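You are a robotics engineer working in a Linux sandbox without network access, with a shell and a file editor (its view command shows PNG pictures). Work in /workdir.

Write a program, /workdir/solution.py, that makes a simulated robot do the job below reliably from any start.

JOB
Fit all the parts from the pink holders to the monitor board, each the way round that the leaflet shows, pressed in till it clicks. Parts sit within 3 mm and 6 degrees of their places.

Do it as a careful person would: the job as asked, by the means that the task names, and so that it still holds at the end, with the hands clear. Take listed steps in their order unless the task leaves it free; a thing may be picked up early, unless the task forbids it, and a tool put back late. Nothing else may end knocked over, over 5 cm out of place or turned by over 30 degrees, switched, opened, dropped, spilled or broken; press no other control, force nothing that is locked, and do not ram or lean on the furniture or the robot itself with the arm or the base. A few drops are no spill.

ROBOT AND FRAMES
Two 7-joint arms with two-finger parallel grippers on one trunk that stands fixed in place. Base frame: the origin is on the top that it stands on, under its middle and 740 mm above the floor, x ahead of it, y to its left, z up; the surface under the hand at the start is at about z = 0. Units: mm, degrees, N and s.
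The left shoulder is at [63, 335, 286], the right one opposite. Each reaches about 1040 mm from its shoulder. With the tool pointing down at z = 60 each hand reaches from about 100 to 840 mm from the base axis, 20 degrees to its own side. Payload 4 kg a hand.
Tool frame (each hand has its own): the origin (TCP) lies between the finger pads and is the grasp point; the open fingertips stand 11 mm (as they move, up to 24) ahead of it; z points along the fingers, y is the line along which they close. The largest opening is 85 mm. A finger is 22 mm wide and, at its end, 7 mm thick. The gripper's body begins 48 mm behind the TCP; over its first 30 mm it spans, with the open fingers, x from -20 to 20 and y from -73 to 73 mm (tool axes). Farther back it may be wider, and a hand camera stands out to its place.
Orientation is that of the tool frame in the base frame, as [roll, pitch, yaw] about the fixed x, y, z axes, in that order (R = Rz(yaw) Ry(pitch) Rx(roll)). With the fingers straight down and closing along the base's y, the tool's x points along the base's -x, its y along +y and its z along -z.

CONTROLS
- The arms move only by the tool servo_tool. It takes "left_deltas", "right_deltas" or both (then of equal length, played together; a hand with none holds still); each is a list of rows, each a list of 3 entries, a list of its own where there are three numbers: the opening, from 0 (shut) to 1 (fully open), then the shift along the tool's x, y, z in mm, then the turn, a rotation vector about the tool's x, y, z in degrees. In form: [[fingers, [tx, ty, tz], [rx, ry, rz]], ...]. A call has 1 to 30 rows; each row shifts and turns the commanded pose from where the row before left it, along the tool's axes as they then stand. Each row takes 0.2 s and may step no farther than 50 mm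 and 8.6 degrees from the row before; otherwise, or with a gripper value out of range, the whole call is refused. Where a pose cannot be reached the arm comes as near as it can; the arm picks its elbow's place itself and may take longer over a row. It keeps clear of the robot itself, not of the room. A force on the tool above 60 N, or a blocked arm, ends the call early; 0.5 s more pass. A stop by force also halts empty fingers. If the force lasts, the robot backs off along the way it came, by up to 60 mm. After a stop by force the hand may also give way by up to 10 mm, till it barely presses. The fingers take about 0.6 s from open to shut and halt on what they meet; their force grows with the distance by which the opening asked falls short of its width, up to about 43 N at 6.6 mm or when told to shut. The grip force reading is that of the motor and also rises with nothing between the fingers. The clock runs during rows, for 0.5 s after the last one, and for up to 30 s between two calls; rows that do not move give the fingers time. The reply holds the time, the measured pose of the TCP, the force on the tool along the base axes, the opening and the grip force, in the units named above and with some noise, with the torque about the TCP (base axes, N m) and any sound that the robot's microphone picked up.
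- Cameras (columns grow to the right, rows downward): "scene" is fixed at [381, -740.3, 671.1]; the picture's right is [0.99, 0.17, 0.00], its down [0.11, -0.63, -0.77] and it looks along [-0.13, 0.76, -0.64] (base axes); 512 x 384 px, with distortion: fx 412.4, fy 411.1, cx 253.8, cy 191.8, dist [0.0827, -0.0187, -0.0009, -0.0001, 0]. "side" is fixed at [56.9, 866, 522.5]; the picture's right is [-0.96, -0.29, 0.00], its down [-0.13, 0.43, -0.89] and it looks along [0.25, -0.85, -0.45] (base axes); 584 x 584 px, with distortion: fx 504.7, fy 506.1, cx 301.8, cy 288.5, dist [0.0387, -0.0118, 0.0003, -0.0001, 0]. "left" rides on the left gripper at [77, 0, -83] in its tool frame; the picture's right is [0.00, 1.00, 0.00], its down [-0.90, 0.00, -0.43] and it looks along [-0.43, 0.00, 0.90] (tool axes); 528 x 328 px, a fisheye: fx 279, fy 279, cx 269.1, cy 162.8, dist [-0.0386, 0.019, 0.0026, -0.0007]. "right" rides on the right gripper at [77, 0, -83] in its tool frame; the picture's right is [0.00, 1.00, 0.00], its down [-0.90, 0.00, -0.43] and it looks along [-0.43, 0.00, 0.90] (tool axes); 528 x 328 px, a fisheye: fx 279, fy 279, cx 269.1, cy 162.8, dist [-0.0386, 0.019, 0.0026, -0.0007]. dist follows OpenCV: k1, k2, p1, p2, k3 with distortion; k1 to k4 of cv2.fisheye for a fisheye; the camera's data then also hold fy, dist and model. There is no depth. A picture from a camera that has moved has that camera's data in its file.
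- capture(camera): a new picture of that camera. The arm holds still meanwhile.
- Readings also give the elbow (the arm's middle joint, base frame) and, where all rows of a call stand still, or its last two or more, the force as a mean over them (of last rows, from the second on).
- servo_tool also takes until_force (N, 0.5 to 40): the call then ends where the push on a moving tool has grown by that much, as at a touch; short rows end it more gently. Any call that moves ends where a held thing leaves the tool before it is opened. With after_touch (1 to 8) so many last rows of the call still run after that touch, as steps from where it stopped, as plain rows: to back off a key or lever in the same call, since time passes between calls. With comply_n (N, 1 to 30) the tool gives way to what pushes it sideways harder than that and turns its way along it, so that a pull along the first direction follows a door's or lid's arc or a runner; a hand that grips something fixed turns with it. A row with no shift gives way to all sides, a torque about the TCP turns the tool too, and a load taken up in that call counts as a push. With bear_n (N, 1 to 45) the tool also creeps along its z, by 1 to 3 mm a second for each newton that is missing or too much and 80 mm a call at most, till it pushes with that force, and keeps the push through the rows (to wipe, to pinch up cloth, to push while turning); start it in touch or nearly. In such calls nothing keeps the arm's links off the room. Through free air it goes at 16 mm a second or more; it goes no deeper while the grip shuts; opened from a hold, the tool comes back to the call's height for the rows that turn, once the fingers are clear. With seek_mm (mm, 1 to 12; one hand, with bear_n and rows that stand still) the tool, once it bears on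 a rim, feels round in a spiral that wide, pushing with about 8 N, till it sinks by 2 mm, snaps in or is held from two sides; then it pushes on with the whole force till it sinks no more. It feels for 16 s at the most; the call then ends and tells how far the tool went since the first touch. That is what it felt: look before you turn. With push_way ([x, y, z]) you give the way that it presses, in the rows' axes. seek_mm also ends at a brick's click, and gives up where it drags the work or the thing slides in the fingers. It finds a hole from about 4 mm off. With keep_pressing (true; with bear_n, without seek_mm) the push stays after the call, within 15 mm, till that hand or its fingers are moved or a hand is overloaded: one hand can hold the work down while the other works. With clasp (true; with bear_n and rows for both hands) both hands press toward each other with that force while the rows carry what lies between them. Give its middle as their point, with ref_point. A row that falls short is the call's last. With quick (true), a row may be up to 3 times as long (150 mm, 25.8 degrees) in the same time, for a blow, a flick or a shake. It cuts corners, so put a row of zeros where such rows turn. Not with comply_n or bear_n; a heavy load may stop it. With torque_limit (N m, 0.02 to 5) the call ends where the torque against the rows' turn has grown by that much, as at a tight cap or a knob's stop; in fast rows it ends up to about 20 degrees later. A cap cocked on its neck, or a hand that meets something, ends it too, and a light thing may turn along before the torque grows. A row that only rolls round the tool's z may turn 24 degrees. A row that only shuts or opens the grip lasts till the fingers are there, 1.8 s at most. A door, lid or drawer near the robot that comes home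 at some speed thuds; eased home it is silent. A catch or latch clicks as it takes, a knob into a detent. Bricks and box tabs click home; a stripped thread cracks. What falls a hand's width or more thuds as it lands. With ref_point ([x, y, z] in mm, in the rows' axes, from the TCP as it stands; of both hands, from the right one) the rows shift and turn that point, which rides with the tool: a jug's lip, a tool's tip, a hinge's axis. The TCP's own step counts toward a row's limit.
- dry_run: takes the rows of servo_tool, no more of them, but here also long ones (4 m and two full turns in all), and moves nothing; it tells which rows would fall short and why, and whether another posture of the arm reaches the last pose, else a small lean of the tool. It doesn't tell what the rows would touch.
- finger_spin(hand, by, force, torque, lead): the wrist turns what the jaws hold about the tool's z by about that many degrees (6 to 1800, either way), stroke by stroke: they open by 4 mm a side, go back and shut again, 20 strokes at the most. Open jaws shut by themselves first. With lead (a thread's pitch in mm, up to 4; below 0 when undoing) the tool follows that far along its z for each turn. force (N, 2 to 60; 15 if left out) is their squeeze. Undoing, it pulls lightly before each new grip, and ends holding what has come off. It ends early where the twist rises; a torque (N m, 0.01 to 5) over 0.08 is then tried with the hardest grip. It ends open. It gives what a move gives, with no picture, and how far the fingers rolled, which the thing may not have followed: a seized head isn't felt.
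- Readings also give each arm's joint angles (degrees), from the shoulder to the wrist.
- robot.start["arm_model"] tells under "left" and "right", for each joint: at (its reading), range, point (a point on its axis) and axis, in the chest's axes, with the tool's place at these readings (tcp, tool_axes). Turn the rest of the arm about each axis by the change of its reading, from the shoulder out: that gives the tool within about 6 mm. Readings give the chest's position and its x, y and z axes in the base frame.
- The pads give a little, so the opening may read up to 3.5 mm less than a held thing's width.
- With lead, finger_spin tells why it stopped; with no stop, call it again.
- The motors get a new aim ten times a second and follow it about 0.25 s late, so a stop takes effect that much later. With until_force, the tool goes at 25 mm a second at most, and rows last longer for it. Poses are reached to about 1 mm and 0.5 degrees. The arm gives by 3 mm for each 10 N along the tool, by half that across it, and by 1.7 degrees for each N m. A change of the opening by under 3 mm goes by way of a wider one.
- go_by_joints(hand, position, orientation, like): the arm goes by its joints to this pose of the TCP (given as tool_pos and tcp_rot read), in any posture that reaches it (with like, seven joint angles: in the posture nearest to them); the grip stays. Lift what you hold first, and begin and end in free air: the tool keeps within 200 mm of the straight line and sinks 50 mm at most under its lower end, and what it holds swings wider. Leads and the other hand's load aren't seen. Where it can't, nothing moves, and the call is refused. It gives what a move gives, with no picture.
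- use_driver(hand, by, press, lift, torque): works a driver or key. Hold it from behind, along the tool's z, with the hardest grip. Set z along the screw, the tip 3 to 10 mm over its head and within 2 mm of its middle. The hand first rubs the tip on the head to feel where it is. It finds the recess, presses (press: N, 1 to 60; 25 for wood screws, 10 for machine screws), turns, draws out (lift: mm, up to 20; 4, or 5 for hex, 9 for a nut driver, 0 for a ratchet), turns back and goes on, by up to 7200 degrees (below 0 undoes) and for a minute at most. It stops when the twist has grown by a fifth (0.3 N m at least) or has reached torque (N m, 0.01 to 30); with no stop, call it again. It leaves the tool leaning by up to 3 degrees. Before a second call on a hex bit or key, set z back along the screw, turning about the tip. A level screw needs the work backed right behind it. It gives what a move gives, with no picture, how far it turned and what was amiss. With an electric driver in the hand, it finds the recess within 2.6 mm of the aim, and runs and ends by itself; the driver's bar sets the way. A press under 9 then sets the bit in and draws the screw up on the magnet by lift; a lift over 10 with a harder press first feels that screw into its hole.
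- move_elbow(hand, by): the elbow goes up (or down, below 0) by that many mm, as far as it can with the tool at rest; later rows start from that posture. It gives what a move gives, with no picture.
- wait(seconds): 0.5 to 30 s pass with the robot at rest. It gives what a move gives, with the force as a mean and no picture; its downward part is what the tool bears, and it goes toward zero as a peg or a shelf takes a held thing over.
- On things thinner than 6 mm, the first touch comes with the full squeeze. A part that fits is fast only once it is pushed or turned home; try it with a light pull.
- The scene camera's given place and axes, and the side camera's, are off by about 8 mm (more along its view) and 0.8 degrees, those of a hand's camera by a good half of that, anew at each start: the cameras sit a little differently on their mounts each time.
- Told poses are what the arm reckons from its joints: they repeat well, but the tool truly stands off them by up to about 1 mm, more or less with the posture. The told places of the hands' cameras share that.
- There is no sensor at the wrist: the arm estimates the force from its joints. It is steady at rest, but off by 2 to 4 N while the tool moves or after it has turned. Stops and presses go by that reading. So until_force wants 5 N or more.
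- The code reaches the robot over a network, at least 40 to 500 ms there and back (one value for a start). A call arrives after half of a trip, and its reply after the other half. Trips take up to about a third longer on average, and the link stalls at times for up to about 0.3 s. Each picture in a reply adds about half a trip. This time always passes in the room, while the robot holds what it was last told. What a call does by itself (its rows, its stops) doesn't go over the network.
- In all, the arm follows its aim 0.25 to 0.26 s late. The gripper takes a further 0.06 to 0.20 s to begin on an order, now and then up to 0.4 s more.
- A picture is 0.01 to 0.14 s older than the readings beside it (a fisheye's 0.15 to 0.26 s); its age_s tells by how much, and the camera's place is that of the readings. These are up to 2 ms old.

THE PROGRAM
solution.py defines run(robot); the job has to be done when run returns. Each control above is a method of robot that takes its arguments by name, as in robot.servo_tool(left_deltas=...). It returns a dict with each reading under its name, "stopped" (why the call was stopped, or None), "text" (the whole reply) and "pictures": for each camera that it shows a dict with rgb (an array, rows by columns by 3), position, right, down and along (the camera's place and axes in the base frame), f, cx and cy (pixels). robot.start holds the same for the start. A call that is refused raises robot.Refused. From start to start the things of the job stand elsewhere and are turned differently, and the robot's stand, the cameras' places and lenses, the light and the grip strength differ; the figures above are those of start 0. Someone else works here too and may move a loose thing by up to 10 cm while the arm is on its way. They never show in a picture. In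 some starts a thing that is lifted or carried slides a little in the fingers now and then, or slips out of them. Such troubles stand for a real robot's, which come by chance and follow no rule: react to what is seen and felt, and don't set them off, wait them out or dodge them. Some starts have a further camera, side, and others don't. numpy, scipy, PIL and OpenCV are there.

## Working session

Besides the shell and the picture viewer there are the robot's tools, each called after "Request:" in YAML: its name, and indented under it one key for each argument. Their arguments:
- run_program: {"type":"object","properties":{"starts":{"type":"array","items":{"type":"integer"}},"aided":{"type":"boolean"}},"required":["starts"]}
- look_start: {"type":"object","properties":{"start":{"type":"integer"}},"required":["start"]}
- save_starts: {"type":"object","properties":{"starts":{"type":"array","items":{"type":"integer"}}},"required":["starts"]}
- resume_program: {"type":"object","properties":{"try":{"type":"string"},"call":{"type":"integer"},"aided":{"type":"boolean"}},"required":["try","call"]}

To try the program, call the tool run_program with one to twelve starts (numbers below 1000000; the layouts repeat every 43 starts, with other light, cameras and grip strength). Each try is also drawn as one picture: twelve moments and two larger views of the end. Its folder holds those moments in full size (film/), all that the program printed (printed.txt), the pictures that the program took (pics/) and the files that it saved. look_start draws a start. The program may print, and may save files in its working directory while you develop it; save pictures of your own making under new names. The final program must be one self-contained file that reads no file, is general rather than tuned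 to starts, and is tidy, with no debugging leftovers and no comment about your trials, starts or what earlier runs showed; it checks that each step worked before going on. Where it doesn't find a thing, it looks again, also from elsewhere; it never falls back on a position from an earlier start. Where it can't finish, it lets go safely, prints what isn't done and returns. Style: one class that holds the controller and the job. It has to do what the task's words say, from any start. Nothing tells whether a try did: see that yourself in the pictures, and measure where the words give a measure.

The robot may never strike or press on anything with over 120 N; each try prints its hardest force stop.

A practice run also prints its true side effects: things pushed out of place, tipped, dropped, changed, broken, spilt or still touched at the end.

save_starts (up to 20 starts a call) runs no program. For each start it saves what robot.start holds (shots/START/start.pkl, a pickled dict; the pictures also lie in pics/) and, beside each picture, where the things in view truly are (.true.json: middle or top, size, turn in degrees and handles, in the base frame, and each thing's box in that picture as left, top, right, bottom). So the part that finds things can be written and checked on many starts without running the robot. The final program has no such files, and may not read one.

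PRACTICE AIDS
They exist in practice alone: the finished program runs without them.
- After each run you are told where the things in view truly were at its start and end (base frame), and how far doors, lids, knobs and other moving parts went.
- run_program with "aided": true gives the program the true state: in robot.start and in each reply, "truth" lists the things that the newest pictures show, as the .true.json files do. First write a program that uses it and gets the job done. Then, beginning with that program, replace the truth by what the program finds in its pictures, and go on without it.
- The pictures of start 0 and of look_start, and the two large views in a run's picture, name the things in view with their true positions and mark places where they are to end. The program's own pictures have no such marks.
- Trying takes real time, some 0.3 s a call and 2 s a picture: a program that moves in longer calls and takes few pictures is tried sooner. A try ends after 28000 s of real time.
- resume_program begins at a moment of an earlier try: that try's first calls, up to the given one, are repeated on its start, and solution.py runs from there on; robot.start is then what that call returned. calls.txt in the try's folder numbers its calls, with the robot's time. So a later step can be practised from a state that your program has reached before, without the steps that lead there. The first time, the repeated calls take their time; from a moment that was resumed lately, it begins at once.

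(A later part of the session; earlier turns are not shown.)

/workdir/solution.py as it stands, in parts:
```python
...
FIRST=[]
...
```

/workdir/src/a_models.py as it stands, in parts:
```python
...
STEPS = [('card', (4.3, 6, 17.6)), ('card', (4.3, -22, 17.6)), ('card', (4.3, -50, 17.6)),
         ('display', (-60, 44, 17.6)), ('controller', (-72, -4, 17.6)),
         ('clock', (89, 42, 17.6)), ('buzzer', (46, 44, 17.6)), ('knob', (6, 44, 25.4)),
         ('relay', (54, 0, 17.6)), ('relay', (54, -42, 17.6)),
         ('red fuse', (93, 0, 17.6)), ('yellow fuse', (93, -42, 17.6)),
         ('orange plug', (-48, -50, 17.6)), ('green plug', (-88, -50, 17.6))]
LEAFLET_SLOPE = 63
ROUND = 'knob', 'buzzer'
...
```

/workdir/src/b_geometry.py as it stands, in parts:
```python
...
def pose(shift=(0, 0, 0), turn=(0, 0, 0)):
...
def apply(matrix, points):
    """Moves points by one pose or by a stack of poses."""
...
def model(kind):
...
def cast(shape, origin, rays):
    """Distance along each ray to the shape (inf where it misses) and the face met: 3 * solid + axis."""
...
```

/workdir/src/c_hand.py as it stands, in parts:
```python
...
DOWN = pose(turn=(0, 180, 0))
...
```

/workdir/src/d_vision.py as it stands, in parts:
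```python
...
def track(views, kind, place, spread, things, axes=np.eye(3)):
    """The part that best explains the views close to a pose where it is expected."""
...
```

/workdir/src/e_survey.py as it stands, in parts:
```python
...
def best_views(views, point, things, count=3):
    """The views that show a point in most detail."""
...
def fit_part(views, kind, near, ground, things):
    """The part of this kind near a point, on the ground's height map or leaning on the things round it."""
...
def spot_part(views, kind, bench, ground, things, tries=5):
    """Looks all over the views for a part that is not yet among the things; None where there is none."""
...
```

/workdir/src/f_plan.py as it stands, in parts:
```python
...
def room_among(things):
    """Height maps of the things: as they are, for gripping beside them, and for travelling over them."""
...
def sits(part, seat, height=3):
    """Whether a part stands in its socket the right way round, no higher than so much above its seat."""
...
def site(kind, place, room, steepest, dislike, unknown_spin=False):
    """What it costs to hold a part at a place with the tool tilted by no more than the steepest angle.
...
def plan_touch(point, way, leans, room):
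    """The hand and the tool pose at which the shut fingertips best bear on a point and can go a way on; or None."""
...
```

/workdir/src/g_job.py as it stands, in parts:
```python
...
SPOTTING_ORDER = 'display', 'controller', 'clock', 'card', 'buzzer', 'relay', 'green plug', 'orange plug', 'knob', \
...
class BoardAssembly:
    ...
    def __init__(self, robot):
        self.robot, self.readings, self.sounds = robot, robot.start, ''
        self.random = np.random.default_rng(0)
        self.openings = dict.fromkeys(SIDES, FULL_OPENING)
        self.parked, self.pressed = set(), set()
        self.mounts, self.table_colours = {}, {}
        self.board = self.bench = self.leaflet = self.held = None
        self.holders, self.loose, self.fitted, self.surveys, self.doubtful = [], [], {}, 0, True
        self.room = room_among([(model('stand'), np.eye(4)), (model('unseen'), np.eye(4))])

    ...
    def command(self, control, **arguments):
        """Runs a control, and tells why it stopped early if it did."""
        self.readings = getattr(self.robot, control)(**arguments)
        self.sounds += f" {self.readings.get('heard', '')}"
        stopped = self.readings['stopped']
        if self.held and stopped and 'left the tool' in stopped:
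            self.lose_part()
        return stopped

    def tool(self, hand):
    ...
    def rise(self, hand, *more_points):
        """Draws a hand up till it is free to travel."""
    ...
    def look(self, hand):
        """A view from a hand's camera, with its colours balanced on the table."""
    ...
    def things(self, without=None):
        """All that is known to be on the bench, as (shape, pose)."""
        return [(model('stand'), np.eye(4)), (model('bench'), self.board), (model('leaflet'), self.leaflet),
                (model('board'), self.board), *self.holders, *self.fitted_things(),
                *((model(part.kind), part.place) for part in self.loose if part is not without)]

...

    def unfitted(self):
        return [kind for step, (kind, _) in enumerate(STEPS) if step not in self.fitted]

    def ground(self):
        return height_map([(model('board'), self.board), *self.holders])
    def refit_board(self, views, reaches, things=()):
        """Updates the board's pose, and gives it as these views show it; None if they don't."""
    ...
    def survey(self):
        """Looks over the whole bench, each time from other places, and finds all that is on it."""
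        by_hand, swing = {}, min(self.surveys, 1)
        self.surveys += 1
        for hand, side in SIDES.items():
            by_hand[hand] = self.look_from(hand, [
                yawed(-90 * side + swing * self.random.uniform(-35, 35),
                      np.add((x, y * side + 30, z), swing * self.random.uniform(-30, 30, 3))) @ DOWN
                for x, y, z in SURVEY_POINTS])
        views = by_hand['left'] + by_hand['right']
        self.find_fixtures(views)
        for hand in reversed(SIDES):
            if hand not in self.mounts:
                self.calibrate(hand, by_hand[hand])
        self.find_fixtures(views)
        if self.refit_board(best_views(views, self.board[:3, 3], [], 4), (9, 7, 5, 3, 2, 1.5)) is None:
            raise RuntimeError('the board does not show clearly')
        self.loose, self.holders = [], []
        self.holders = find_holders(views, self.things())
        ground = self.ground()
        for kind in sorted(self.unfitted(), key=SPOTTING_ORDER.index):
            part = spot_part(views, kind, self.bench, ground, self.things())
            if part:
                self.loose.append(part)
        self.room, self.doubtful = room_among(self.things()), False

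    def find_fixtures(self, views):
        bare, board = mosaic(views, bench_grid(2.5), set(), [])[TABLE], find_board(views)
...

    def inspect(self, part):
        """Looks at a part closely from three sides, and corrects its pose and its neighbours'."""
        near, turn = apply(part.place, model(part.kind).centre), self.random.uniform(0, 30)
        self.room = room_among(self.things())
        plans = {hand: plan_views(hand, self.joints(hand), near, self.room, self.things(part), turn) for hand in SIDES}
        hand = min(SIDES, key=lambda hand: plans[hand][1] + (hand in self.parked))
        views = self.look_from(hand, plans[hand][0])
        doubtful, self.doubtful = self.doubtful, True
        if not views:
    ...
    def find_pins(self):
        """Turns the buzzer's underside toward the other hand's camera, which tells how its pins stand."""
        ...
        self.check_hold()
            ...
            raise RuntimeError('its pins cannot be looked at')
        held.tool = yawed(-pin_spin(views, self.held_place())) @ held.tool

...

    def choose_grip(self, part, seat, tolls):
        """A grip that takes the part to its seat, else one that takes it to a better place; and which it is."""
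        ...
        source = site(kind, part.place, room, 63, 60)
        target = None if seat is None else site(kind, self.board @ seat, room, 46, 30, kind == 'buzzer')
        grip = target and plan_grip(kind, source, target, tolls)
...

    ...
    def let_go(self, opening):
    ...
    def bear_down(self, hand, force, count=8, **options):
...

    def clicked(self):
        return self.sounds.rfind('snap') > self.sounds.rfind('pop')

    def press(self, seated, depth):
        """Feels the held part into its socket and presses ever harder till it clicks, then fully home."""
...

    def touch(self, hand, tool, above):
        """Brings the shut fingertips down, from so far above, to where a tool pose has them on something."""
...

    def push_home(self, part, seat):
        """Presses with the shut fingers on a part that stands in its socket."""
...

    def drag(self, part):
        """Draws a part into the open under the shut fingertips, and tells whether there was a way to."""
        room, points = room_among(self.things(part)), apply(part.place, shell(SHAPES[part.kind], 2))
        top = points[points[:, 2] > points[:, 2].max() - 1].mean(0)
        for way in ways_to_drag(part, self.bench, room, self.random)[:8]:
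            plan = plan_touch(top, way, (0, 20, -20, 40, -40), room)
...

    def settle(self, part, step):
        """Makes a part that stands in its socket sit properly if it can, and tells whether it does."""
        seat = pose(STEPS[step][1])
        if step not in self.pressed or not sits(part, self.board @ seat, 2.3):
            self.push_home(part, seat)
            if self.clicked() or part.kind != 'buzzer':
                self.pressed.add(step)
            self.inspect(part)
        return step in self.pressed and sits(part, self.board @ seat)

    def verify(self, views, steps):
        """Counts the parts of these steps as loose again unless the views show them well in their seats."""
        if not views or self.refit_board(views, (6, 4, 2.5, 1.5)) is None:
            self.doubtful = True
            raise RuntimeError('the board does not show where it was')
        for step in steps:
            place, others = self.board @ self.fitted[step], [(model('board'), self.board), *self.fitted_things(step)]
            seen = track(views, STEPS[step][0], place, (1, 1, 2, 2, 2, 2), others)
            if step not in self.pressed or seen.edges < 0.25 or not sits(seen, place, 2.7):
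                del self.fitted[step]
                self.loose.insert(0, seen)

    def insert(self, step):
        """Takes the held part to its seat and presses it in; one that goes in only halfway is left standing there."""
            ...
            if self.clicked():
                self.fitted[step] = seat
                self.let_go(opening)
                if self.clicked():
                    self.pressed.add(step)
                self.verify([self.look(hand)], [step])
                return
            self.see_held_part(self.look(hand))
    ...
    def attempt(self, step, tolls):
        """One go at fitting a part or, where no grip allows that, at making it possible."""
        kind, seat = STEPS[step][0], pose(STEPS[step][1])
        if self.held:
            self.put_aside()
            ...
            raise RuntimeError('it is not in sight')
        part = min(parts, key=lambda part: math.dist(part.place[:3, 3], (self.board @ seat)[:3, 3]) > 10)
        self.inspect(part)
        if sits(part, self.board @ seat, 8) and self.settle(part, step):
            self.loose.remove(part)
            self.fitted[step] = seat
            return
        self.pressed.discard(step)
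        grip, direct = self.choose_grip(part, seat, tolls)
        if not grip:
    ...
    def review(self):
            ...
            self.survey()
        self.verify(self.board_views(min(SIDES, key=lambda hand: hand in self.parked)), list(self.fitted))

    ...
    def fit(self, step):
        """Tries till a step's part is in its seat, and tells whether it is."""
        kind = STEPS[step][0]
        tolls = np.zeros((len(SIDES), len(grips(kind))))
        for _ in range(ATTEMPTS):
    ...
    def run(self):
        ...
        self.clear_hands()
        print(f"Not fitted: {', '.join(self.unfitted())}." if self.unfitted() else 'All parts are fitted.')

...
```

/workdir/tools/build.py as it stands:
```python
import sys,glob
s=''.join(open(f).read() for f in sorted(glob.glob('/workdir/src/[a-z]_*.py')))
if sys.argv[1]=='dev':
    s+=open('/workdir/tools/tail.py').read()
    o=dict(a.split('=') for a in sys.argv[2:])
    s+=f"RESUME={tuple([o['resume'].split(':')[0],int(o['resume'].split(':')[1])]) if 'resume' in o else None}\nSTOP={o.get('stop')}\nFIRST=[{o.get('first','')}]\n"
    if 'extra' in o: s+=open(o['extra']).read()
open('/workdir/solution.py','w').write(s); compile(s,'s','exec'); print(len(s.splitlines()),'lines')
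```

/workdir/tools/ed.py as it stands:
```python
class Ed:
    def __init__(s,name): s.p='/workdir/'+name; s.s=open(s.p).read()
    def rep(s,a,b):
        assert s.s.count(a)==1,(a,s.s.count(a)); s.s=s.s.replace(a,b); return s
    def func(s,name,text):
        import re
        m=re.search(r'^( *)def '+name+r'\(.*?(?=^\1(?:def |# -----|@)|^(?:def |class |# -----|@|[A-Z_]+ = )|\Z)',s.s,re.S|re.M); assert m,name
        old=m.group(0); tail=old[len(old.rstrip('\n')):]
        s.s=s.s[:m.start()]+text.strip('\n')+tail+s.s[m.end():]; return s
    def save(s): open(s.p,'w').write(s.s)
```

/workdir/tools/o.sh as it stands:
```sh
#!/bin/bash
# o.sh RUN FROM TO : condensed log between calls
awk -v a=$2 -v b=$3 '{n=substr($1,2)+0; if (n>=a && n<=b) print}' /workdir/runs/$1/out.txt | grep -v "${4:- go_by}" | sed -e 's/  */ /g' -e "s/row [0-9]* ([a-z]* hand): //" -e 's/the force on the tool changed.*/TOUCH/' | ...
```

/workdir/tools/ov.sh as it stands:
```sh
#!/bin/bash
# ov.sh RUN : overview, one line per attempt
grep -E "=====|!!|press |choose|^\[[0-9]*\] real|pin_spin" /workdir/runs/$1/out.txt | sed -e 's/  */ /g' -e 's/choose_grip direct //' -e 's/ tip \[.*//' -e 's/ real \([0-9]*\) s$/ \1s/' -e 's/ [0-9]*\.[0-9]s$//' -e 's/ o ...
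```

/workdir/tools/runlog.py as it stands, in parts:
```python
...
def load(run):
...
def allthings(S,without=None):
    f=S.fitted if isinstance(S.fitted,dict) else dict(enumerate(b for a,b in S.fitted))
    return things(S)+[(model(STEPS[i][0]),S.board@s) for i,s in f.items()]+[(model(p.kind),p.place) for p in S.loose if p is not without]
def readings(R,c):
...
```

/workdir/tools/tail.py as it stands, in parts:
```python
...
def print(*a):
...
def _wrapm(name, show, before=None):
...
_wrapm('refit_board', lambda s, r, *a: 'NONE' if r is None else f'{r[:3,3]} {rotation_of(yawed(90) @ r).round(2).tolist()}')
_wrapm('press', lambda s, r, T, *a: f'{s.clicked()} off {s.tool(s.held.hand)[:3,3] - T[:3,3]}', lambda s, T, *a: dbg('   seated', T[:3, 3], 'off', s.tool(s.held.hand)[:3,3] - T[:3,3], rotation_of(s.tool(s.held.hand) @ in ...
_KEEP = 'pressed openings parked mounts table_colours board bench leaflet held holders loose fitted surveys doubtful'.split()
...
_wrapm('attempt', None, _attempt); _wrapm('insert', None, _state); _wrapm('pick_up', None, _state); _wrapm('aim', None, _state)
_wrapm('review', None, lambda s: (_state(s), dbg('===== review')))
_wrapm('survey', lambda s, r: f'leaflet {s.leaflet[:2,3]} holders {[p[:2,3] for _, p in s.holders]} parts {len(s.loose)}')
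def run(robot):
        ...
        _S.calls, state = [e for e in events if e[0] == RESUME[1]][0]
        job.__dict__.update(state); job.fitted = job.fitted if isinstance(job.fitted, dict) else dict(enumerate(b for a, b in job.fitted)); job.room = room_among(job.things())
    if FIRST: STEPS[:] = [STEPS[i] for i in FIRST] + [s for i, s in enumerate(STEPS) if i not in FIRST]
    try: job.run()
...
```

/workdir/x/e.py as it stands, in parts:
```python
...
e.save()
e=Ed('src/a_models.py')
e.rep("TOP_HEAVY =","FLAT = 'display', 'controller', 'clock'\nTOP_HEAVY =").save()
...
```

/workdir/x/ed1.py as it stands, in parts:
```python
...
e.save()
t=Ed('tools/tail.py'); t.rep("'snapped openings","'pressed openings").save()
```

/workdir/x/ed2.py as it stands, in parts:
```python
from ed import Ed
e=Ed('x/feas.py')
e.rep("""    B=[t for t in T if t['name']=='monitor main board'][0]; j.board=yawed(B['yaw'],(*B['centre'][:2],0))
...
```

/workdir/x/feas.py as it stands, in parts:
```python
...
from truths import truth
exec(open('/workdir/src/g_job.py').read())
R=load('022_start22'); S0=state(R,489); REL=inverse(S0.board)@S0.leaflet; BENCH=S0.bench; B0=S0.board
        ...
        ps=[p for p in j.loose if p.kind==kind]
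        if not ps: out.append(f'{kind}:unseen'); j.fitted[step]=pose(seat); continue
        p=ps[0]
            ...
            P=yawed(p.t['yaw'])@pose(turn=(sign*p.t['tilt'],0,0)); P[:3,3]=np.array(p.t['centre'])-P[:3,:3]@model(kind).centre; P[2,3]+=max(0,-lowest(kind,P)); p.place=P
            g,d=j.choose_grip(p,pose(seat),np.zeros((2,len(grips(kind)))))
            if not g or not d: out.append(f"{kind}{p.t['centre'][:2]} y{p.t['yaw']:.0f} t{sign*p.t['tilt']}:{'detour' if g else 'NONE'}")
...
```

```bash
cd /workdir; cat > x/ed5.py <<'E'
from ed import Ed
e=Ed('src/g_job.py')
e.rep("self.parked, self.pressed = set(), set()","self.parked, self.pressed, self.fitted = set(), set(), set()")
e.rep("self.holders, self.loose, self.fitted, self.surveys, self.doubtful = [], [], {}, 0, True","self.holders, self.loose, self.surveys, self.doubtful = [], [], 0, True")
e.func('fitted_things','''
    def seat(self, step):
        return self.board @ pose(STEPS[step][1])

    def fitted_things(self, without=None):
        return [(model(KINDS[step]), self.seat(step)) for step in self.fitted if step != without]
''')
e.func('unfitted','''
    def unfitted(self):
        return [step for step in range(len(STEPS)) if step not in self.fitted]
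''')
e.rep('''        for kind in sorted(self.unfitted(), key=SPOTTING_ORDER.index):
            part = spot_part(views, kind, self.bench, ground, self.things())
''','''        for step in sorted(self.unfitted(), key=lambda step: SPOTTING_ORDER.index(KINDS[step])):
            part = (spot_part(views, KINDS[step], self.bench, ground, self.things())
                    or find_in_socket(views, KINDS[step], self.seat(step), self.things()))
''')
e.rep("    def inspect(self, part):","    def inspect(self, part, step=None):")
e.rep('''        ground = self.ground()
        if part.quality:
            seen = fit_part(views, part.kind, near, ground, self.things(part))
        else:
            seen = spot_part(views, part.kind, self.bench, ground, self.things(part))
        if not seen or seen.quality < 0.65 or seen.edges < 0.4:
            raise RuntimeError('it is not where it was')
''','''        seen, others = None, self.things(part)
        if step is not None and sits(part, self.seat(step), 10):
            seen = find_in_socket(views, part.kind, self.seat(step), others)
        if not seen:
            seen = (fit_part(views, part.kind, near, self.ground(), others) if part.quality else
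                    spot_part(views, part.kind, self.bench, self.ground(), others))
            if not seen or seen.quality < 0.65 or seen.edges < 0.4:
                raise RuntimeError('it is not where it was')
''')
e.rep("def choose_grip(self, part, seat, tolls):","def choose_grip(self, part, seat, tolls):")
e.rep("site(kind, self.board @ seat, room, 46, 30","site(kind, seat, room, 46, 30")
e.func('push_home','')
e.s=e.s.replace("\n\n\n\n    def drag","\n\n    def drag")
e.func('settle','''
    def settle(self, part, step):
        """Presses with the shut fingers on a part that stands in its socket, and tells whether it then sits well."""
        top = apply(self.seat(step), (0, 0, model(part.kind).high[:, 2].max()))
        plan = plan_touch(top, np.zeros(3), (0,), room_among(self.things(part)))
        if plan:
            (hand, seated), self.sounds = plan, 'snap' if step in self.pressed else ''
            self.touch(hand, seated, 12)
            for force in (10, 16, 22, 28):
                self.bear_down(hand, force)
                height = self.tool(hand)[2, 3] - seated[2, 3]
                if height < (1.5 if self.clicked() else -1.5):
                    break
            self.rise(hand)
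            self.note_click(step)
            if height < -4:
                self.doubtful = True
                raise RuntimeError('its socket is empty')
            self.inspect(part, step)
        return step in self.pressed and sits(part, self.seat(step))
''')
e.rep('''    def press(self, seated, depth):''','''    def note_click(self, step):
        self.pressed = self.pressed | {step} if self.clicked() else self.pressed - {step}

    def press(self, seated, depth):''')
e.func('verify','''
    def verify(self, views, steps, slack):
        """Counts the parts of these steps as loose again unless they have clicked and show in their seats."""
        if not views or self.refit_board(views, (6, 4, 2.5, 1.5)) is None:
            self.doubtful = True
            raise RuntimeError('the board does not show where it was')
        for step in steps:
            seat = self.seat(step)
            seen = find_in_socket(views, KINDS[step], seat, [(model('board'), self.board), *self.fitted_things(step)])
            if step not in self.pressed or not seen or not sits(seen, seat, slack):
                self.fitted.remove(step)
                self.loose.insert(0, SimpleNamespace(kind=KINDS[step], place=seen.place if seen else seat, quality=1))
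''')
e.rep('''                self.fitted[step] = seat
                self.let_go(opening)
                if self.clicked():
                    self.pressed.add(step)
                self.verify([self.look(hand)], [step])
''','''                self.fitted.add(step)
                self.let_go(opening)
                self.note_click(step)
                self.verify([self.look(hand)], [step], 5)
''')
e.rep("kind, seat = STEPS[step][0], pose(STEPS[step][1])\n        if self.held:","kind = KINDS[step]\n        if self.held:")
e.rep('''math.dist(part.place[:3, 3], (self.board @ seat)[:3, 3]) > 10)
        self.inspect(part)
        if sits(part, self.board @ seat, 8) and self.settle(part, step):
            self.loose.remove(part)
            self.fitted[step] = seat
''','''math.dist(part.place[:3, 3], self.seat(step)[:3, 3]) > 10)
        self.inspect(part, step)
        if sits(part, self.seat(step), 8) and self.settle(part, step):
            self.loose.remove(part)
            self.fitted.add(step)
''')
e.rep("self.choose_grip(part, seat, tolls)","self.choose_grip(part, self.seat(step), tolls)")
e.rep("hand in self.parked)), list(self.fitted))","hand in self.parked)), sorted(self.fitted), 2.7)")
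e.rep("        kind = STEPS[step][0]\n        tolls","        kind = KINDS[step]\n        tolls")
e.rep('''        print(f"Not fitted: {', '.join(self.unfitted())}." if self.unfitted() else 'All parts are fitted.')''','''        missing = ', '.join(KINDS[step] for step in self.unfitted())
        print(f'Not fitted: {missing}.' if missing else 'All parts are fitted.')''')
e.save()
Ed('src/a_models.py').rep("LEAFLET_SLOPE = 63","KINDS = [kind for kind, _ in STEPS]\nLEAFLET_SLOPE = 63").save()
e=Ed('src/e_survey.py'); e.s+='''

def find_in_socket(views, kind, seat, things):
    """The part that the views show standing in a socket, or None. It may have the socket's own colour."""
    views = best_views(views, apply(seat, model(kind).centre), things, 4) or views[:1]
    seen = track(views, kind, seat, (1, 1, 2, 2, 2, 2), things)
    return seen if seen.quality > 0.4 and sits(seen, seat, 8) else None
'''
e.save()
t=Ed('tools/tail.py'); t.rep("job.fitted = job.fitted if isinstance(job.fitted, dict) else dict(enumerate(b for a, b in job.fitted));","job.fitted = set(job.fitted); job.pressed |= job.fitted;")
t.rep("[s for i, s in enumerate(STEPS) if i not in FIRST]","[s for i, s in enumerate(STEPS) if i not in FIRST]; KINDS[:] = [k for k, _ in STEPS]")
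t.rep("_wrapm('review'","_wrapm('drag', lambda s, r, *a: f'DRAG {r}'); _wrapm('settle', lambda s, r, *a: f'SETTLE {r}')\n_wrapm('review'").save()
t=Ed('tools/runlog.py'); t.rep("f=S.fitted if isinstance(S.fitted,dict) else dict(enumerate(b for a,b in S.fitted))","f={i:pose(STEPS[i][1]) for i in S.fitted}").save()
t=Ed('tools/ov.sh'); t.rep("pin_spin","pin_spin|DRAG|SETTLE").save()
t=Ed('x/feas.py'); t.s=t.s.replace("j.fitted[step]=pose(seat)","j.fitted.add(step)").replace("j.choose_grip(p,pose(seat)","j.choose_grip(p,j.seat(step)"); t.save()
E
tools/py x/ed5.py; sed -n '/def note_click/,/def move_neighbour/p' src/g_job.py
```

```text
    def note_click(self, step):
        self.pressed = self.pressed | {step} if self.clicked() else self.pressed - {step}

    def press(self, seated, depth):
        """Feels the held part into its socket and presses ever harder till it clicks, then fully home."""
        hand, self.sounds = self.held.hand, ''
        self.glide(hand, pose((0, 0, -1.5)) @ seated, 1, until_force=6)
        for force, seeking in ((9, False), (11, True), (14, False), (18, False), (22, False)):
            *astray, sunk = seated[:3, 3] - self.tool(hand)[:3, 3] + (0, 0, depth)
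            if self.clicked() or sunk > depth + 3 or force > 11 and (sunk < 1.2 or math.hypot(*astray) > 4.5):
                break
            if not seeking:
                self.bear_down(hand, force)
            elif sunk < 2.5:
                self.bear_down(hand, force, 3, seek_mm=3)
        if self.clicked() and self.tool(hand)[2, 3] > seated[2, 3] + 0.5:
            self.bear_down(hand, 11)

    def touch(self, hand, tool, above):
        """Brings the shut fingertips down, from so far above, to where a tool pose has them on something."""
        self.make_way_for(hand)
        self.travel(hand, lifted(tool, hand_points(1, 12), self.room), tool, 1)
        self.feel_to(hand, pose((0, 0, above)) @ tool, 3)
        self.glide(hand, pose((0, 0, -2.5)) @ tool, 1, until_force=5)

    def drag(self, part):
        """Draws a part into the open under the shut fingertips, and tells whether there was a way to."""
        room, points = room_among(self.things(part)), apply(part.place, shell(SHAPES[part.kind], 2))
        top = points[points[:, 2] > points[:, 2].max() - 1].mean(0)
        for way in ways_to_drag(part, self.bench, room, self.random)[:8]:
            plan = plan_touch(top, way, (0, 20, -20, 40, -40), room)
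            if plan:
                hand, tool = plan
                self.touch(hand, tool, 8)
                self.servo(hand, [(way @ tool[:3, :3] / 15, (0, 0, 0))] * 15, bear_n=5, push_way=(-tool[2, :3]).tolist())
                part.place, part.quality = pose(way) @ part.place, 0
                self.room = room_among(self.things())
                self.rise(hand)
                return True
        return False

    def settle(self, part, step):
        """Presses with the shut fingers on a part that stands in its socket, and tells whether it then sits well."""
        top = apply(self.seat(step), (0, 0, model(part.kind).high[:, 2].max()))
        plan = plan_touch(top, np.zeros(3), (0,), room_among(self.things(part)))
        if plan:
            (hand, seated), self.sounds = plan, 'snap' if step in self.pressed else ''
            self.touch(hand, seated, 12)
            for force in (10, 16, 22, 28):
                self.bear_down(hand, force)
                height = self.tool(hand)[2, 3] - seated[2, 3]
                if height < (1.5 if self.clicked() else -1.5):
                    break
            self.rise(hand)
            self.note_click(step)
            if height < -4:
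                self.doubtful = True
                raise RuntimeError('its socket is empty')
            self.inspect(part, step)
        return step in self.pressed and sits(part, self.seat(step))

    def verify(self, views, steps, slack):
        """Counts the parts of these steps as loose again unless they have clicked and show in their seats."""
        if not views or self.refit_board(views, (6, 4, 2.5, 1.5)) is None:
            self.doubtful = True
            raise RuntimeError('the board does not show where it was')
        for step in steps:
            seat = self.seat(step)
            seen = find_in_socket(views, KINDS[step], seat, [(model('board'), self.board), *self.fitted_things(step)])
            if step not in self.pressed or not seen or not sits(seen, seat, slack):
                self.fitted.remove(step)
                self.loose.insert(0, SimpleNamespace(kind=KINDS[step], place=seen.place if seen else seat, quality=1))

    def insert(self, step):
        """Takes the held part to its seat and presses it in; one that goes in only halfway is left standing there."""
        held, seat = self.held, pose(STEPS[step][1])
        hand, depth = held.hand, 37 - seat[2, 3] if held.kind == 'knob' else PIN_LENGTH
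        seats = equivalent(seat, 2 if held.kind == 'buzzer' else symmetry(held.kind))
        for _ in range(3):
            if held.kind == 'buzzer':
                self.find_pins()
            seat = seats[self.carry_over(self.board @ seats)]
            seated = self.aim(seat)
            cost, opening = self.placing(self.board @ seat)
            if np.isinf(cost):
                raise RuntimeError('it has slid too far between the fingers')
            self.feel_to(hand, pose((0, 0, depth + 5)) @ seated, 3)
            self.set_fingers(hand, max(0, held.width - 10))
            seated = self.aim(seat)
            self.glide(hand, pose((0, 0, depth + 2.5)) @ seated)
            self.press(seated, depth)
            if self.clicked():
                self.fitted.add(step)
                self.let_go(opening)
                self.note_click(step)
                self.verify([self.look(hand)], [step], 5)
                return
            self.see_held_part(self.look(hand))
            part = SimpleNamespace(kind=held.kind, place=self.held_place(), quality=1)
            if held.kind != 'buzzer' and sits(part, self.board @ seat, depth - 1.5):
                self.loose.insert(0, part)
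                self.let_go(opening)
                raise RuntimeError('it is in its socket but has not clicked')
            self.rise(hand)
            self.set_fingers(hand, carrying(held.width))
        raise RuntimeError('it does not go in')

    # ------------------------------------------------------------ the job

    def move_neighbour(self, part):
```

```bash
cd /workdir; cat > x/ed6.py <<'E'
from ed import Ed
e=Ed('src/g_job.py')
e.rep("self.robot, self.readings, self.sounds = robot, robot.start, ''","self.robot, self.readings, self.clicked = robot, robot.start, False")
e.rep('''        self.sounds += f" {self.readings.get('heard', '')}"
        stopped = self.readings['stopped']
''','''        heard, stopped = self.readings.get('heard', ''), self.readings['stopped']
        if 'snap' in heard or 'pop' in heard:
            self.clicked = heard.rfind('snap') > heard.rfind('pop')
''')
e.rep('''    def clicked(self):
        return self.sounds.rfind('snap') > self.sounds.rfind('pop')

''','')
e.rep("hand, self.sounds = self.held.hand, ''","hand, self.clicked = self.held.hand, False")
e.rep("(hand, seated), self.sounds = plan, 'snap' if step in self.pressed else ''","(hand, seated), self.clicked = plan, step in self.pressed")
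e.s=e.s.replace('self.clicked()','self.clicked')
e.rep("(0, 0, model(part.kind).high[:, 2].max()))","(0, 0, 100 - cast(model(part.kind), (0, 0, 100), DOWN[None, :3, 2])[0][0]))")
e.save()
t=Ed('tools/tail.py'); t.rep("s.clicked()","s.clicked").save()
E
tools/py x/ed6.py; grep -n "sounds" src/*.py tools/tail.py; python3 - <<'E'
import pickle,collections
for r in ['022_start5','022_start26','022_start29']:
    L=pickle.load(open(f'/workdir/runs/{r}/log.pkl','rb'))[0]
    print(collections.Counter((n,repr(p.get('heard'))) for n,k,p in L if isinstance(p,dict) and 'heard' in p))
E
python3 tools/build.py dev
```

```text
Counter({('servo_tool', "'snap'"): 14})
Counter({('servo_tool', "'snap'"): 14, ('servo_tool', "'pop'"): 1, ('servo_tool', "'thud'"): 1})
Counter({('servo_tool', "'snap'"): 14})
1978 lines
```

Request:
run_program:
  starts: [16,20,27,42]
  aided: true

```text
start 16: the program ran to its end; ended at 1438 s after 691 calls; force stops 0; side effects: none; picture: runs/024_start16/film.png
truly, at the start (base frame, mm): cell sensing card middle [337.0, 331.0, 26.0], turned -86.0 degrees; cell sensing card middle [403.0, -218.0, 26.0], turned 86.0 degrees; cell sensing card middle [341.0, -213.0, 26.0], turned -94.0 degrees; purple controller module middle [199.0, -28.0, 9.0], turned -92.0 degrees; display module middle [234.0, 68.0, 10.0], turned 93.0 degrees; red clock module middle [176.0, -141.0, 8.0], turned 102.0 degrees; round black buzzer middle [132.0, 225.0, 11.0], turned 93.0 degrees; silver knob middle [484.0, -241.0, 9.0], turned -169.0 degrees; blue relay middle [224.0, 159.0, 17.0], turned -128.0 degrees; blue relay middle [115.0, 77.0, 17.0], turned 22.0 degrees; red blade fuse middle [225.0, 315.0, 2.0], turned 38.0 degrees; yellow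 blade fuse middle [471.0, 3.0, 2.0], turned -71.0 degrees; green terminal plug middle [514.0, -190.0, 12.0], turned 149.0 degrees; orange terminal plug middle [463.0, 103.0, 12.0], turned 97.0 degrees; monitor main board middle [355.0, 55.0, 19.0], turned -90.0 degrees; pink parts holder middle [370.0, 293.0, 8.0], turned -86.0 degrees
truly, at the end (base frame, mm): cell sensing card middle [333.0, 51.0, 36.0], turned -90.0 degrees; cell sensing card middle [361.0, 51.0, 36.0], turned -90.0 degrees; cell sensing card middle [305.0, 51.0, 36.0], turned -90.0 degrees; purple controller module middle [351.0, 127.0, 27.0], turned -90.0 degrees; display module middle [399.0, 115.0, 28.0], turned -90.0 degrees; red clock module middle [397.0, -35.0, 27.0], turned -90.0 degrees; round black buzzer middle [399.0, 9.0, 29.0], turned 90.0 degrees; silver knob middle [399.0, 49.0, 34.0], turned -138.0 degrees; blue relay middle [313.0, 1.0, 34.0], turned -90.0 degrees; blue relay middle [355.0, 1.0, 34.0], turned -91.0 degrees; red blade fuse middle [355.0, -37.0, 28.0], turned -90.0 degrees; yellow blade fuse middle [313.0, -38.0, 28.0], turned -90.0 degrees; green terminal plug middle [305.0, 143.0, 29.0], turned 90.0 degrees; orange terminal plug middle [305.0, 103.0, 29.0], turned 90.0 degrees; yellow banana plug middle [215.0, -466.0, 7.0], turned -90.0 degrees; red banana plug middle [255.0, -436.0, 7.0], turned -90.0 degrees
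[291] buzzer: the arm finds no way
[691] All parts are fitted.

start 20: the program ran to its end; ended at 1137 s after 471 calls; force stops 0; side effects: monitor clock is still touched; picture: runs/024_start20/film.png
truly, at the start (base frame, mm): cell sensing card middle [286.0, 267.0, 26.0], turned -88.0 degrees; cell sensing card middle [395.0, -267.0, 26.0], turned 90.0 degrees; cell sensing card middle [333.0, -267.0, 26.0], turned -90.0 degrees; purple controller module middle [195.0, 188.0, 12.0], turned 155.0 degrees; display module middle [66.0, 221.0, 10.0], turned -161.0 degrees; red clock module middle [448.0, -345.0, 8.0], turned -48.0 degrees; round black buzzer middle [207.0, 343.0, 11.0], turned -156.0 degrees; silver knob middle [318.0, -209.0, 14.0], turned 25.0 degrees; blue relay middle [391.0, 346.0, 17.0], turned -64.0 degrees; blue relay middle [57.0, -169.0, 17.0], turned -75.0 degrees; red blade fuse middle [113.0, 67.0, 2.0], turned -149.0 degrees; yellow blade fuse middle [472.0, -253.0, 2.0], turned 160.0 degrees; green terminal plug middle [157.0, -80.0, 12.0], turned -33.0 degrees; orange terminal plug middle [163.0, -9.0, 12.0], turned -55.0 degrees; monitor board leaflet middle [567.0, 5.0, 133.0], turned -90.0 degrees; monitor main board middle [305.0, 5.0, 19.0], turned -90.0 degrees
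truly, at the end (base frame, mm): cell sensing card middle [255.0, 1.0, 35.0], turned -90.0 degrees; cell sensing card middle [311.0, 1.0, 36.0], turned -90.0 degrees; cell sensing card middle [283.0, 1.0, 36.0], turned -90.0 degrees; purple controller module middle [301.0, 77.0, 27.0], turned -90.0 degrees; display module middle [349.0, 65.0, 28.0], turned -90.0 degrees; red clock module middle [180.0, -599.0, 289.0], turned 174.0 degrees; round black buzzer middle [207.0, 343.0, 11.0], turned -156.0 degrees; silver knob middle [318.0, -208.0, 14.0], turned 25.0 degrees; blue relay middle [391.0, 346.0, 17.0], turned -64.0 degrees; blue relay middle [57.0, -169.0, 17.0], turned -75.0 degrees; red blade fuse middle [113.0, 67.0, 2.0], turned -149.0 degrees; yellow blade fuse middle [472.0, -253.0, 2.0], turned 160.0 degrees; green terminal plug middle [157.0, -80.0, 12.0], turned -33.0 degrees; orange terminal plug middle [163.0, -9.0, 12.0], turned -55.0 degrees; yellow banana plug middle [165.0, -517.0, 7.0], turned -90.0 degrees; blue banana plug middle [245.0, -510.0, 7.0], turned -90.0 degrees
[223] controller: it slipped out of the fingers
[285] clock: it slipped out of the fingers
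[471] Not fitted: clock, buzzer, knob, relay, relay, red fuse, yellow fuse, orange plug, green plug.

start 27: the program ran to its end; ended at 1601 s after 695 calls; force stops 0; side effects: none; picture: runs/024_start27/film.png
truly, at the start (base frame, mm): cell sensing card middle [325.0, 327.0, 26.0], turned -90.0 degrees; cell sensing card middle [452.0, -224.0, 26.0], turned 89.0 degrees; cell sensing card middle [390.0, -223.0, 26.0], turned -91.0 degrees; purple controller module middle [144.0, 2.0, 9.0], turned 175.0 degrees; display module middle [158.0, 238.0, 10.0], turned 167.0 degrees; red clock module middle [267.0, -102.0, 12.0], turned 88.0 degrees; round black buzzer middle [207.0, 59.0, 11.0], turned -94.0 degrees; silver knob middle [273.0, -263.0, 12.0], turned 44.0 degrees; blue relay middle [223.0, 408.0, 17.0], turned -59.0 degrees; blue relay middle [151.0, -158.0, 17.0], turned -168.0 degrees; red blade fuse middle [485.0, 175.0, 2.0], turned -18.0 degrees; yellow blade fuse middle [478.0, -11.0, 2.0], turned 21.0 degrees; green terminal plug middle [230.0, 153.0, 12.0], turned 140.0 degrees; orange terminal plug middle [270.0, 227.0, 17.0], turned 47.0 degrees; monitor board leaflet middle [617.0, 55.0, 133.0], turned -90.0 degrees; pink parts holder middle [362.0, -183.0, 8.0], turned -91.0 degrees
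truly, at the end (base frame, mm): cell sensing card middle [304.0, 49.0, 36.0], turned -89.0 degrees; cell sensing card middle [360.0, 50.0, 36.0], turned -89.0 degrees; cell sensing card middle [332.0, 50.0, 36.0], turned -89.0 degrees; purple controller module middle [349.0, 126.0, 27.0], turned -89.0 degrees; display module middle [397.0, 115.0, 28.0], turned -89.0 degrees; red clock module middle [397.0, -35.0, 27.0], turned -89.0 degrees; round black buzzer middle [398.0, 9.0, 29.0], turned -89.0 degrees; silver knob middle [398.0, 49.0, 34.0], turned 26.0 degrees; blue relay middle [313.0, 0.0, 34.0], turned -90.0 degrees; blue relay middle [355.0, 0.0, 34.0], turned -88.0 degrees; red blade fuse middle [355.0, -39.0, 28.0], turned -89.0 degrees; yellow blade fuse middle [313.0, -39.0, 28.0], turned -89.0 degrees; green terminal plug middle [303.0, 142.0, 29.0], turned -89.0 degrees; orange terminal plug middle [303.0, 101.0, 28.0], turned 91.0 degrees; yellow banana plug middle [215.0, -467.0, 7.0], turned -90.0 degrees; red banana plug middle [255.0, -437.0, 7.0], turned -90.0 degrees
[355] knob: it is in its socket but has not clicked
[695] All parts are fitted.

start 42: the program ran to its end; ended at 1492 s after 690 calls; force stops 0; side effects: none; picture: runs/024_start42/film.png
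truly, at the start (base frame, mm): cell sensing card middle [299.0, 345.0, 26.0], turned -92.0 degrees; cell sensing card middle [421.0, -220.0, 26.0], turned 111.0 degrees; cell sensing card middle [363.0, -242.0, 26.0], turned -69.0 degrees; purple controller module middle [159.0, 349.0, 9.0], turned -109.0 degrees; display module middle [238.0, 121.0, 10.0], turned 88.0 degrees; red clock module middle [569.0, -217.0, 8.0], turned -107.0 degrees; round black buzzer middle [472.0, 67.0, 11.0], turned 175.0 degrees; silver knob middle [285.0, -294.0, 14.0], turned -15.0 degrees; blue relay middle [117.0, 40.0, 17.0], turned -158.0 degrees; blue relay middle [466.0, 17.0, 17.0], turned -76.0 degrees; red blade fuse middle [451.0, 298.0, 7.0], turned -30.0 degrees; yellow blade fuse middle [480.0, 142.0, 2.0], turned -87.0 degrees; green terminal plug middle [288.0, -231.0, 17.0], turned 35.0 degrees; orange terminal plug middle [226.0, 289.0, 17.0], turned 162.0 degrees; monitor main board middle [355.0, 55.0, 19.0], turned -90.0 degrees; monitor board leaflet middle [617.0, 55.0, 133.0], turned -90.0 degrees
truly, at the end (base frame, mm): cell sensing card middle [305.0, 52.0, 36.0], turned -90.0 degrees; cell sensing card middle [361.0, 52.0, 36.0], turned -90.0 degrees; cell sensing card middle [333.0, 52.0, 36.0], turned -90.0 degrees; purple controller module middle [352.0, 128.0, 27.0], turned -90.0 degrees; display module middle [399.0, 116.0, 28.0], turned -90.0 degrees; red clock module middle [397.0, -34.0, 27.0], turned -90.0 degrees; round black buzzer middle [399.0, 9.0, 29.0], turned 90.0 degrees; silver knob middle [399.0, 50.0, 34.0], turned -91.0 degrees; blue relay middle [313.0, 2.0, 34.0], turned -91.0 degrees; blue relay middle [355.0, 2.0, 34.0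], turned -89.0 degrees; red blade fuse middle [355.0, -38.0, 28.0], turned -90.0 degrees; yellow blade fuse middle [313.0, -38.0, 28.0], turned 90.0 degrees; green terminal plug middle [306.0, 144.0, 29.0], turned 90.0 degrees; orange terminal plug middle [305.0, 104.0, 29.0], turned 90.0 degrees; yellow banana plug middle [215.0, -466.0, 7.0], turned -90.0 degrees; red banana plug middle [255.0, -436.0, 7.0], turned -90.0 degrees
[225] controller: the arm finds no way
[690] All parts are fitted.
```

```bash
cd /workdir; tools/py tools/fin.py 024_start16 024_start27 024_start42; tools/ov.sh 024_start20; tools/o.sh 024_start20 270 300 XXX
```

```text
024_start16 14 | 
024_start27 14 | relay [-0.7, 0.1, 0.0, 4.0, -1.0]
024_start42 14 | orange plug [-0.0, 0.0, 0.3, 3.0, 0.0]

[0] 0 card 1s | T right cost 0.6 w 8 lean 0.0 tilts 0 0 | press T off [-0.2 0.9 -0.9]
[98] 1 card 447s | T left cost 1.0 w 8 lean -7.5 tilts 7 8 | press T off [ 0.4 -0.3 -6.9]
[134] 2 card 561s | T right cost 1.2 w 8 lean 0.0 tilts 0 0 | press T off [ 1. 0.4 -0.3]
[170] 3 display 676s | T right cost 2.0 w 80 lean -7.5 tilts 7 8 | press T off [-1.2 -0.2 0.4]
[206] 4 controller 821s | T right cost 3.7 w 52 lean 7.5 tilts 26 8 | !! controller: it slipped out of the fingers
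[223] 4 controller 870s | T right cost 2.7 w 52 lean -22.5 tilts 26 23 | press T off [0.6 0.2 0.8]
[259] 5 clock 999s | T right cost 2.5 w 34 lean 0.0 tilts 29 0 | !! clock: it slipped out of the fingers
[285] 5 clock 1098s | choose_grip NONE | drag DRAG T
[301] 5 clock 1154s | choose_grip NONE | drag DRAG T
[319] 5 clock 1205s | choose_grip NONE | drag DRAG T
[336] 5 clock 1282s | choose_grip NONE | drag DRAG T
[353] 5 clock 1355s | choose_grip NONE | drag DRAG T
[369] 5 clock 1420s | choose_grip NONE | drag DRAG T
[388] 5 clock 1502s | choose_grip NONE | drag DRAG T
[404] 5 clock 1568s | choose_grip NONE | drag DRAG T
[421] 5 clock 1650s | choose_grip NONE | drag DRAG T
[437] 5 clock 1726s | choose_grip NONE | drag DRAG T
[453] 5 clock 1784s | choose_grip NONE | drag DRAG T | !! Not fitted: clock, buzzer, knob, relay, relay, red fuse, yellow fuse, orange plug, green plug. | real 1853 s {'go_by_joints': [127, 647.3], 'wait': [95, 154.3], 'capture': 
[271] fit_part clock q 1.24 e 0.76 [ 448.2 -345.5 8.3] yaw -48.2 tilt 29 | err [ 0.2 -0.5 0.3] yaw -48.0 tilt 29 0.6s
[271] track yellow fuse q 1.17 e 0.75 [ 471.2 -254.6 1.7] yaw 160.5 tilt 92 | err [-0.8 -1.6 -0.3] yaw 160.0 tilt 88 moved [ 1.2 -0.2 -0.9] [ 0.2 -0.5 0.2] 0.1s
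[271] choose_grip direct True right cost 2.5 w 34 lean 0.0 tilts 29 0 open 48.0 tip [-0. -0. 8.2] to [347.6 -84.5 17.6] 0.4s
[272] servo r t 632.2 [343.5, -304.2, 94.1] F [-4.6, -1.4, 2.9] op 47.9 0.1 [-4.61, -1.36, 2.88] 
[273] go_by r t 635.6 [374.4, -310.4, 106.0] F [-7.2, -0.5, 3.6] op 47.9 0.0 [ 6 24 0 121 4 42 -14]
[274] go_by r t 643.8 [456.7, -338.5, 91.7] F [-3.1, 0.0, 2.3] op 47.9 0.0 [ 10 44 1 91 15 71 -156]
[276] track clock q 1.31 e 0.75 [ 447.8 -346.2 8.3] yaw -48.0 tilt 29 | err [-0.2 -1.2 0.3] yaw -48.0 tilt 29 moved [ 0.2 -0.7 -0.4] [-0. -0.1 0.2] 0.1s
[277] servo r {'until_force': 7} t 648.0 [456.0, -337.9, 58.6] F [0.5, 0.2, 0.1] op 47.9 0.1 
[278] servo r {'until_force': 7} t 650.2 [456.8, -338.9, 28.7] F [-0.5, 0.0, -0.9] op 47.9 0.0 
[279] servo r t 652.4 [456.7, -338.9, 28.7] F [-0.6, -0.3, -1.2] op 34.0 10.2 [-0.55, -0.15, -1.23] 
[280] servo r t 655.2 [457.1, -338.5, 95.7] F [-0.1, -0.1, -1.7] op 34.0 9.6 [-0.24, -0.15, -1.82] 
[281] go_by r t 660.2 [330.3, -399.8, 145.2] F [-0.1, 0.3, -0.4] op 34.0 10.4 [-37 13 -27 129 10 39 -86]
[282] go_by r t 670.9 [348.0, -84.8, 98.5] F [4.3, -0.3, -1.8] op 34.0 9.4 [ 10 34 -42 115 34 43 107]
[284] track clock q 1.07 e 0.58 [347.8 -85.1 75. ] yaw -90.1 tilt 1 | err [-0.2 0.9 4. ] yaw -90.0 tilt 7 moved [ 0.7 -0.1 -0.1] [-1.1 0.6 -0.3] 0.1s
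[284] refit_board [305. 4. -0.4] [-0.04, -0.3, 0.04] 0.1s
[285] servo r {'until_force': 7} t 673.9 [348.1, -84.9, 98.6] F [-0.8, 1.1, -0.6] op 29.6 0.2 the held thing left the tool; the commanded pose is now the 
[285] !! clock: it slipped out of the fingers
[285] ===== 5 clock real 1098 s
[286] servo r t 677.3 [348.1, -84.9, 98.5] F [-1.1, 1.2, -0.3] op 84.8 0.1 [-1.04, 1.09, -0.27] 
[287] go_by r t 679.5 [327.8, -81.2, 118.7] F [-1.3, 0.6, -0.1] op 84.8 0.1 [ 30 25 -17 117 11 40 114]
[290] go_by r t 683.3 [456.3, -52.0, 118.8] F [-4.3, -1.0, -0.2] op 84.8 0.1 [ 36 35 2 94 -1 51 105]
[293] go_by r t 688.6 [435.3, -156.7, 118.8] F [0.9, 2.0, -0.6] op 84.8 0.1 [ 4 32 -30 108 21 46 154]
[295] refit_board [304.7 3.6 -0.5] [-0.15, -0.41, 0.08] 0.2s
[295] track clock q -0.62 e 0.20 [347.2 -86.4 27. ] yaw -88.2 tilt 4 | err [-64.8 2.6 19. ] yaw -119.0 tilt 179 moved [1.1 0.4 1.3] [ 1.3 -4.1 1.8] 0.3s
[295] fit_part clock q 1.29 e 0.68 [411.4 -90.2 8.1] yaw -118.8 tilt 180 | err [-0.6 -1.2 0.1] yaw -119.0 tilt 179 1.1s
[295] spot_part clock q 1.29 e 0.68 [411.4 -90.2 8.1] yaw -118.8 tilt 180 | err [-0.6 -1.2 0.1] yaw -119.0 tilt 179 1.5s
[295] choose_grip NONE 0.4s
[296] servo r t 696.4 [435.3, -156.6, 118.6] F [1.2, 1.5, -0.8] op 0.0 20.2 [1.12, 1.63, -0.78] 
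[297] go_by r t 698.8 [411.7, -89.8, 91.4] F [-0.9, -0.3, 0.6] op 0.0 19.7 [ 34 32 0 108 0 40 146]
[298] servo r {'until_force': 7} t 701.6 [411.6, -89.8, 48.1] F [0.7, -0.1, -0.3] op 0.0 20.0 
[299] servo r {'until_force': 5} t 704.9 [412.1, -89.7, 40.3] F [-0.3, -0.2, 0.1] op 0.0 20.3 TOUCH
[300] servo r {'bear_n': 5, 'push_way': [0.0, -0.0, 1.0]} t 708.7 [404.3, -135.5, 28.4] F [0.4, 1.2, 1.4] op 0.0 20.0 
```

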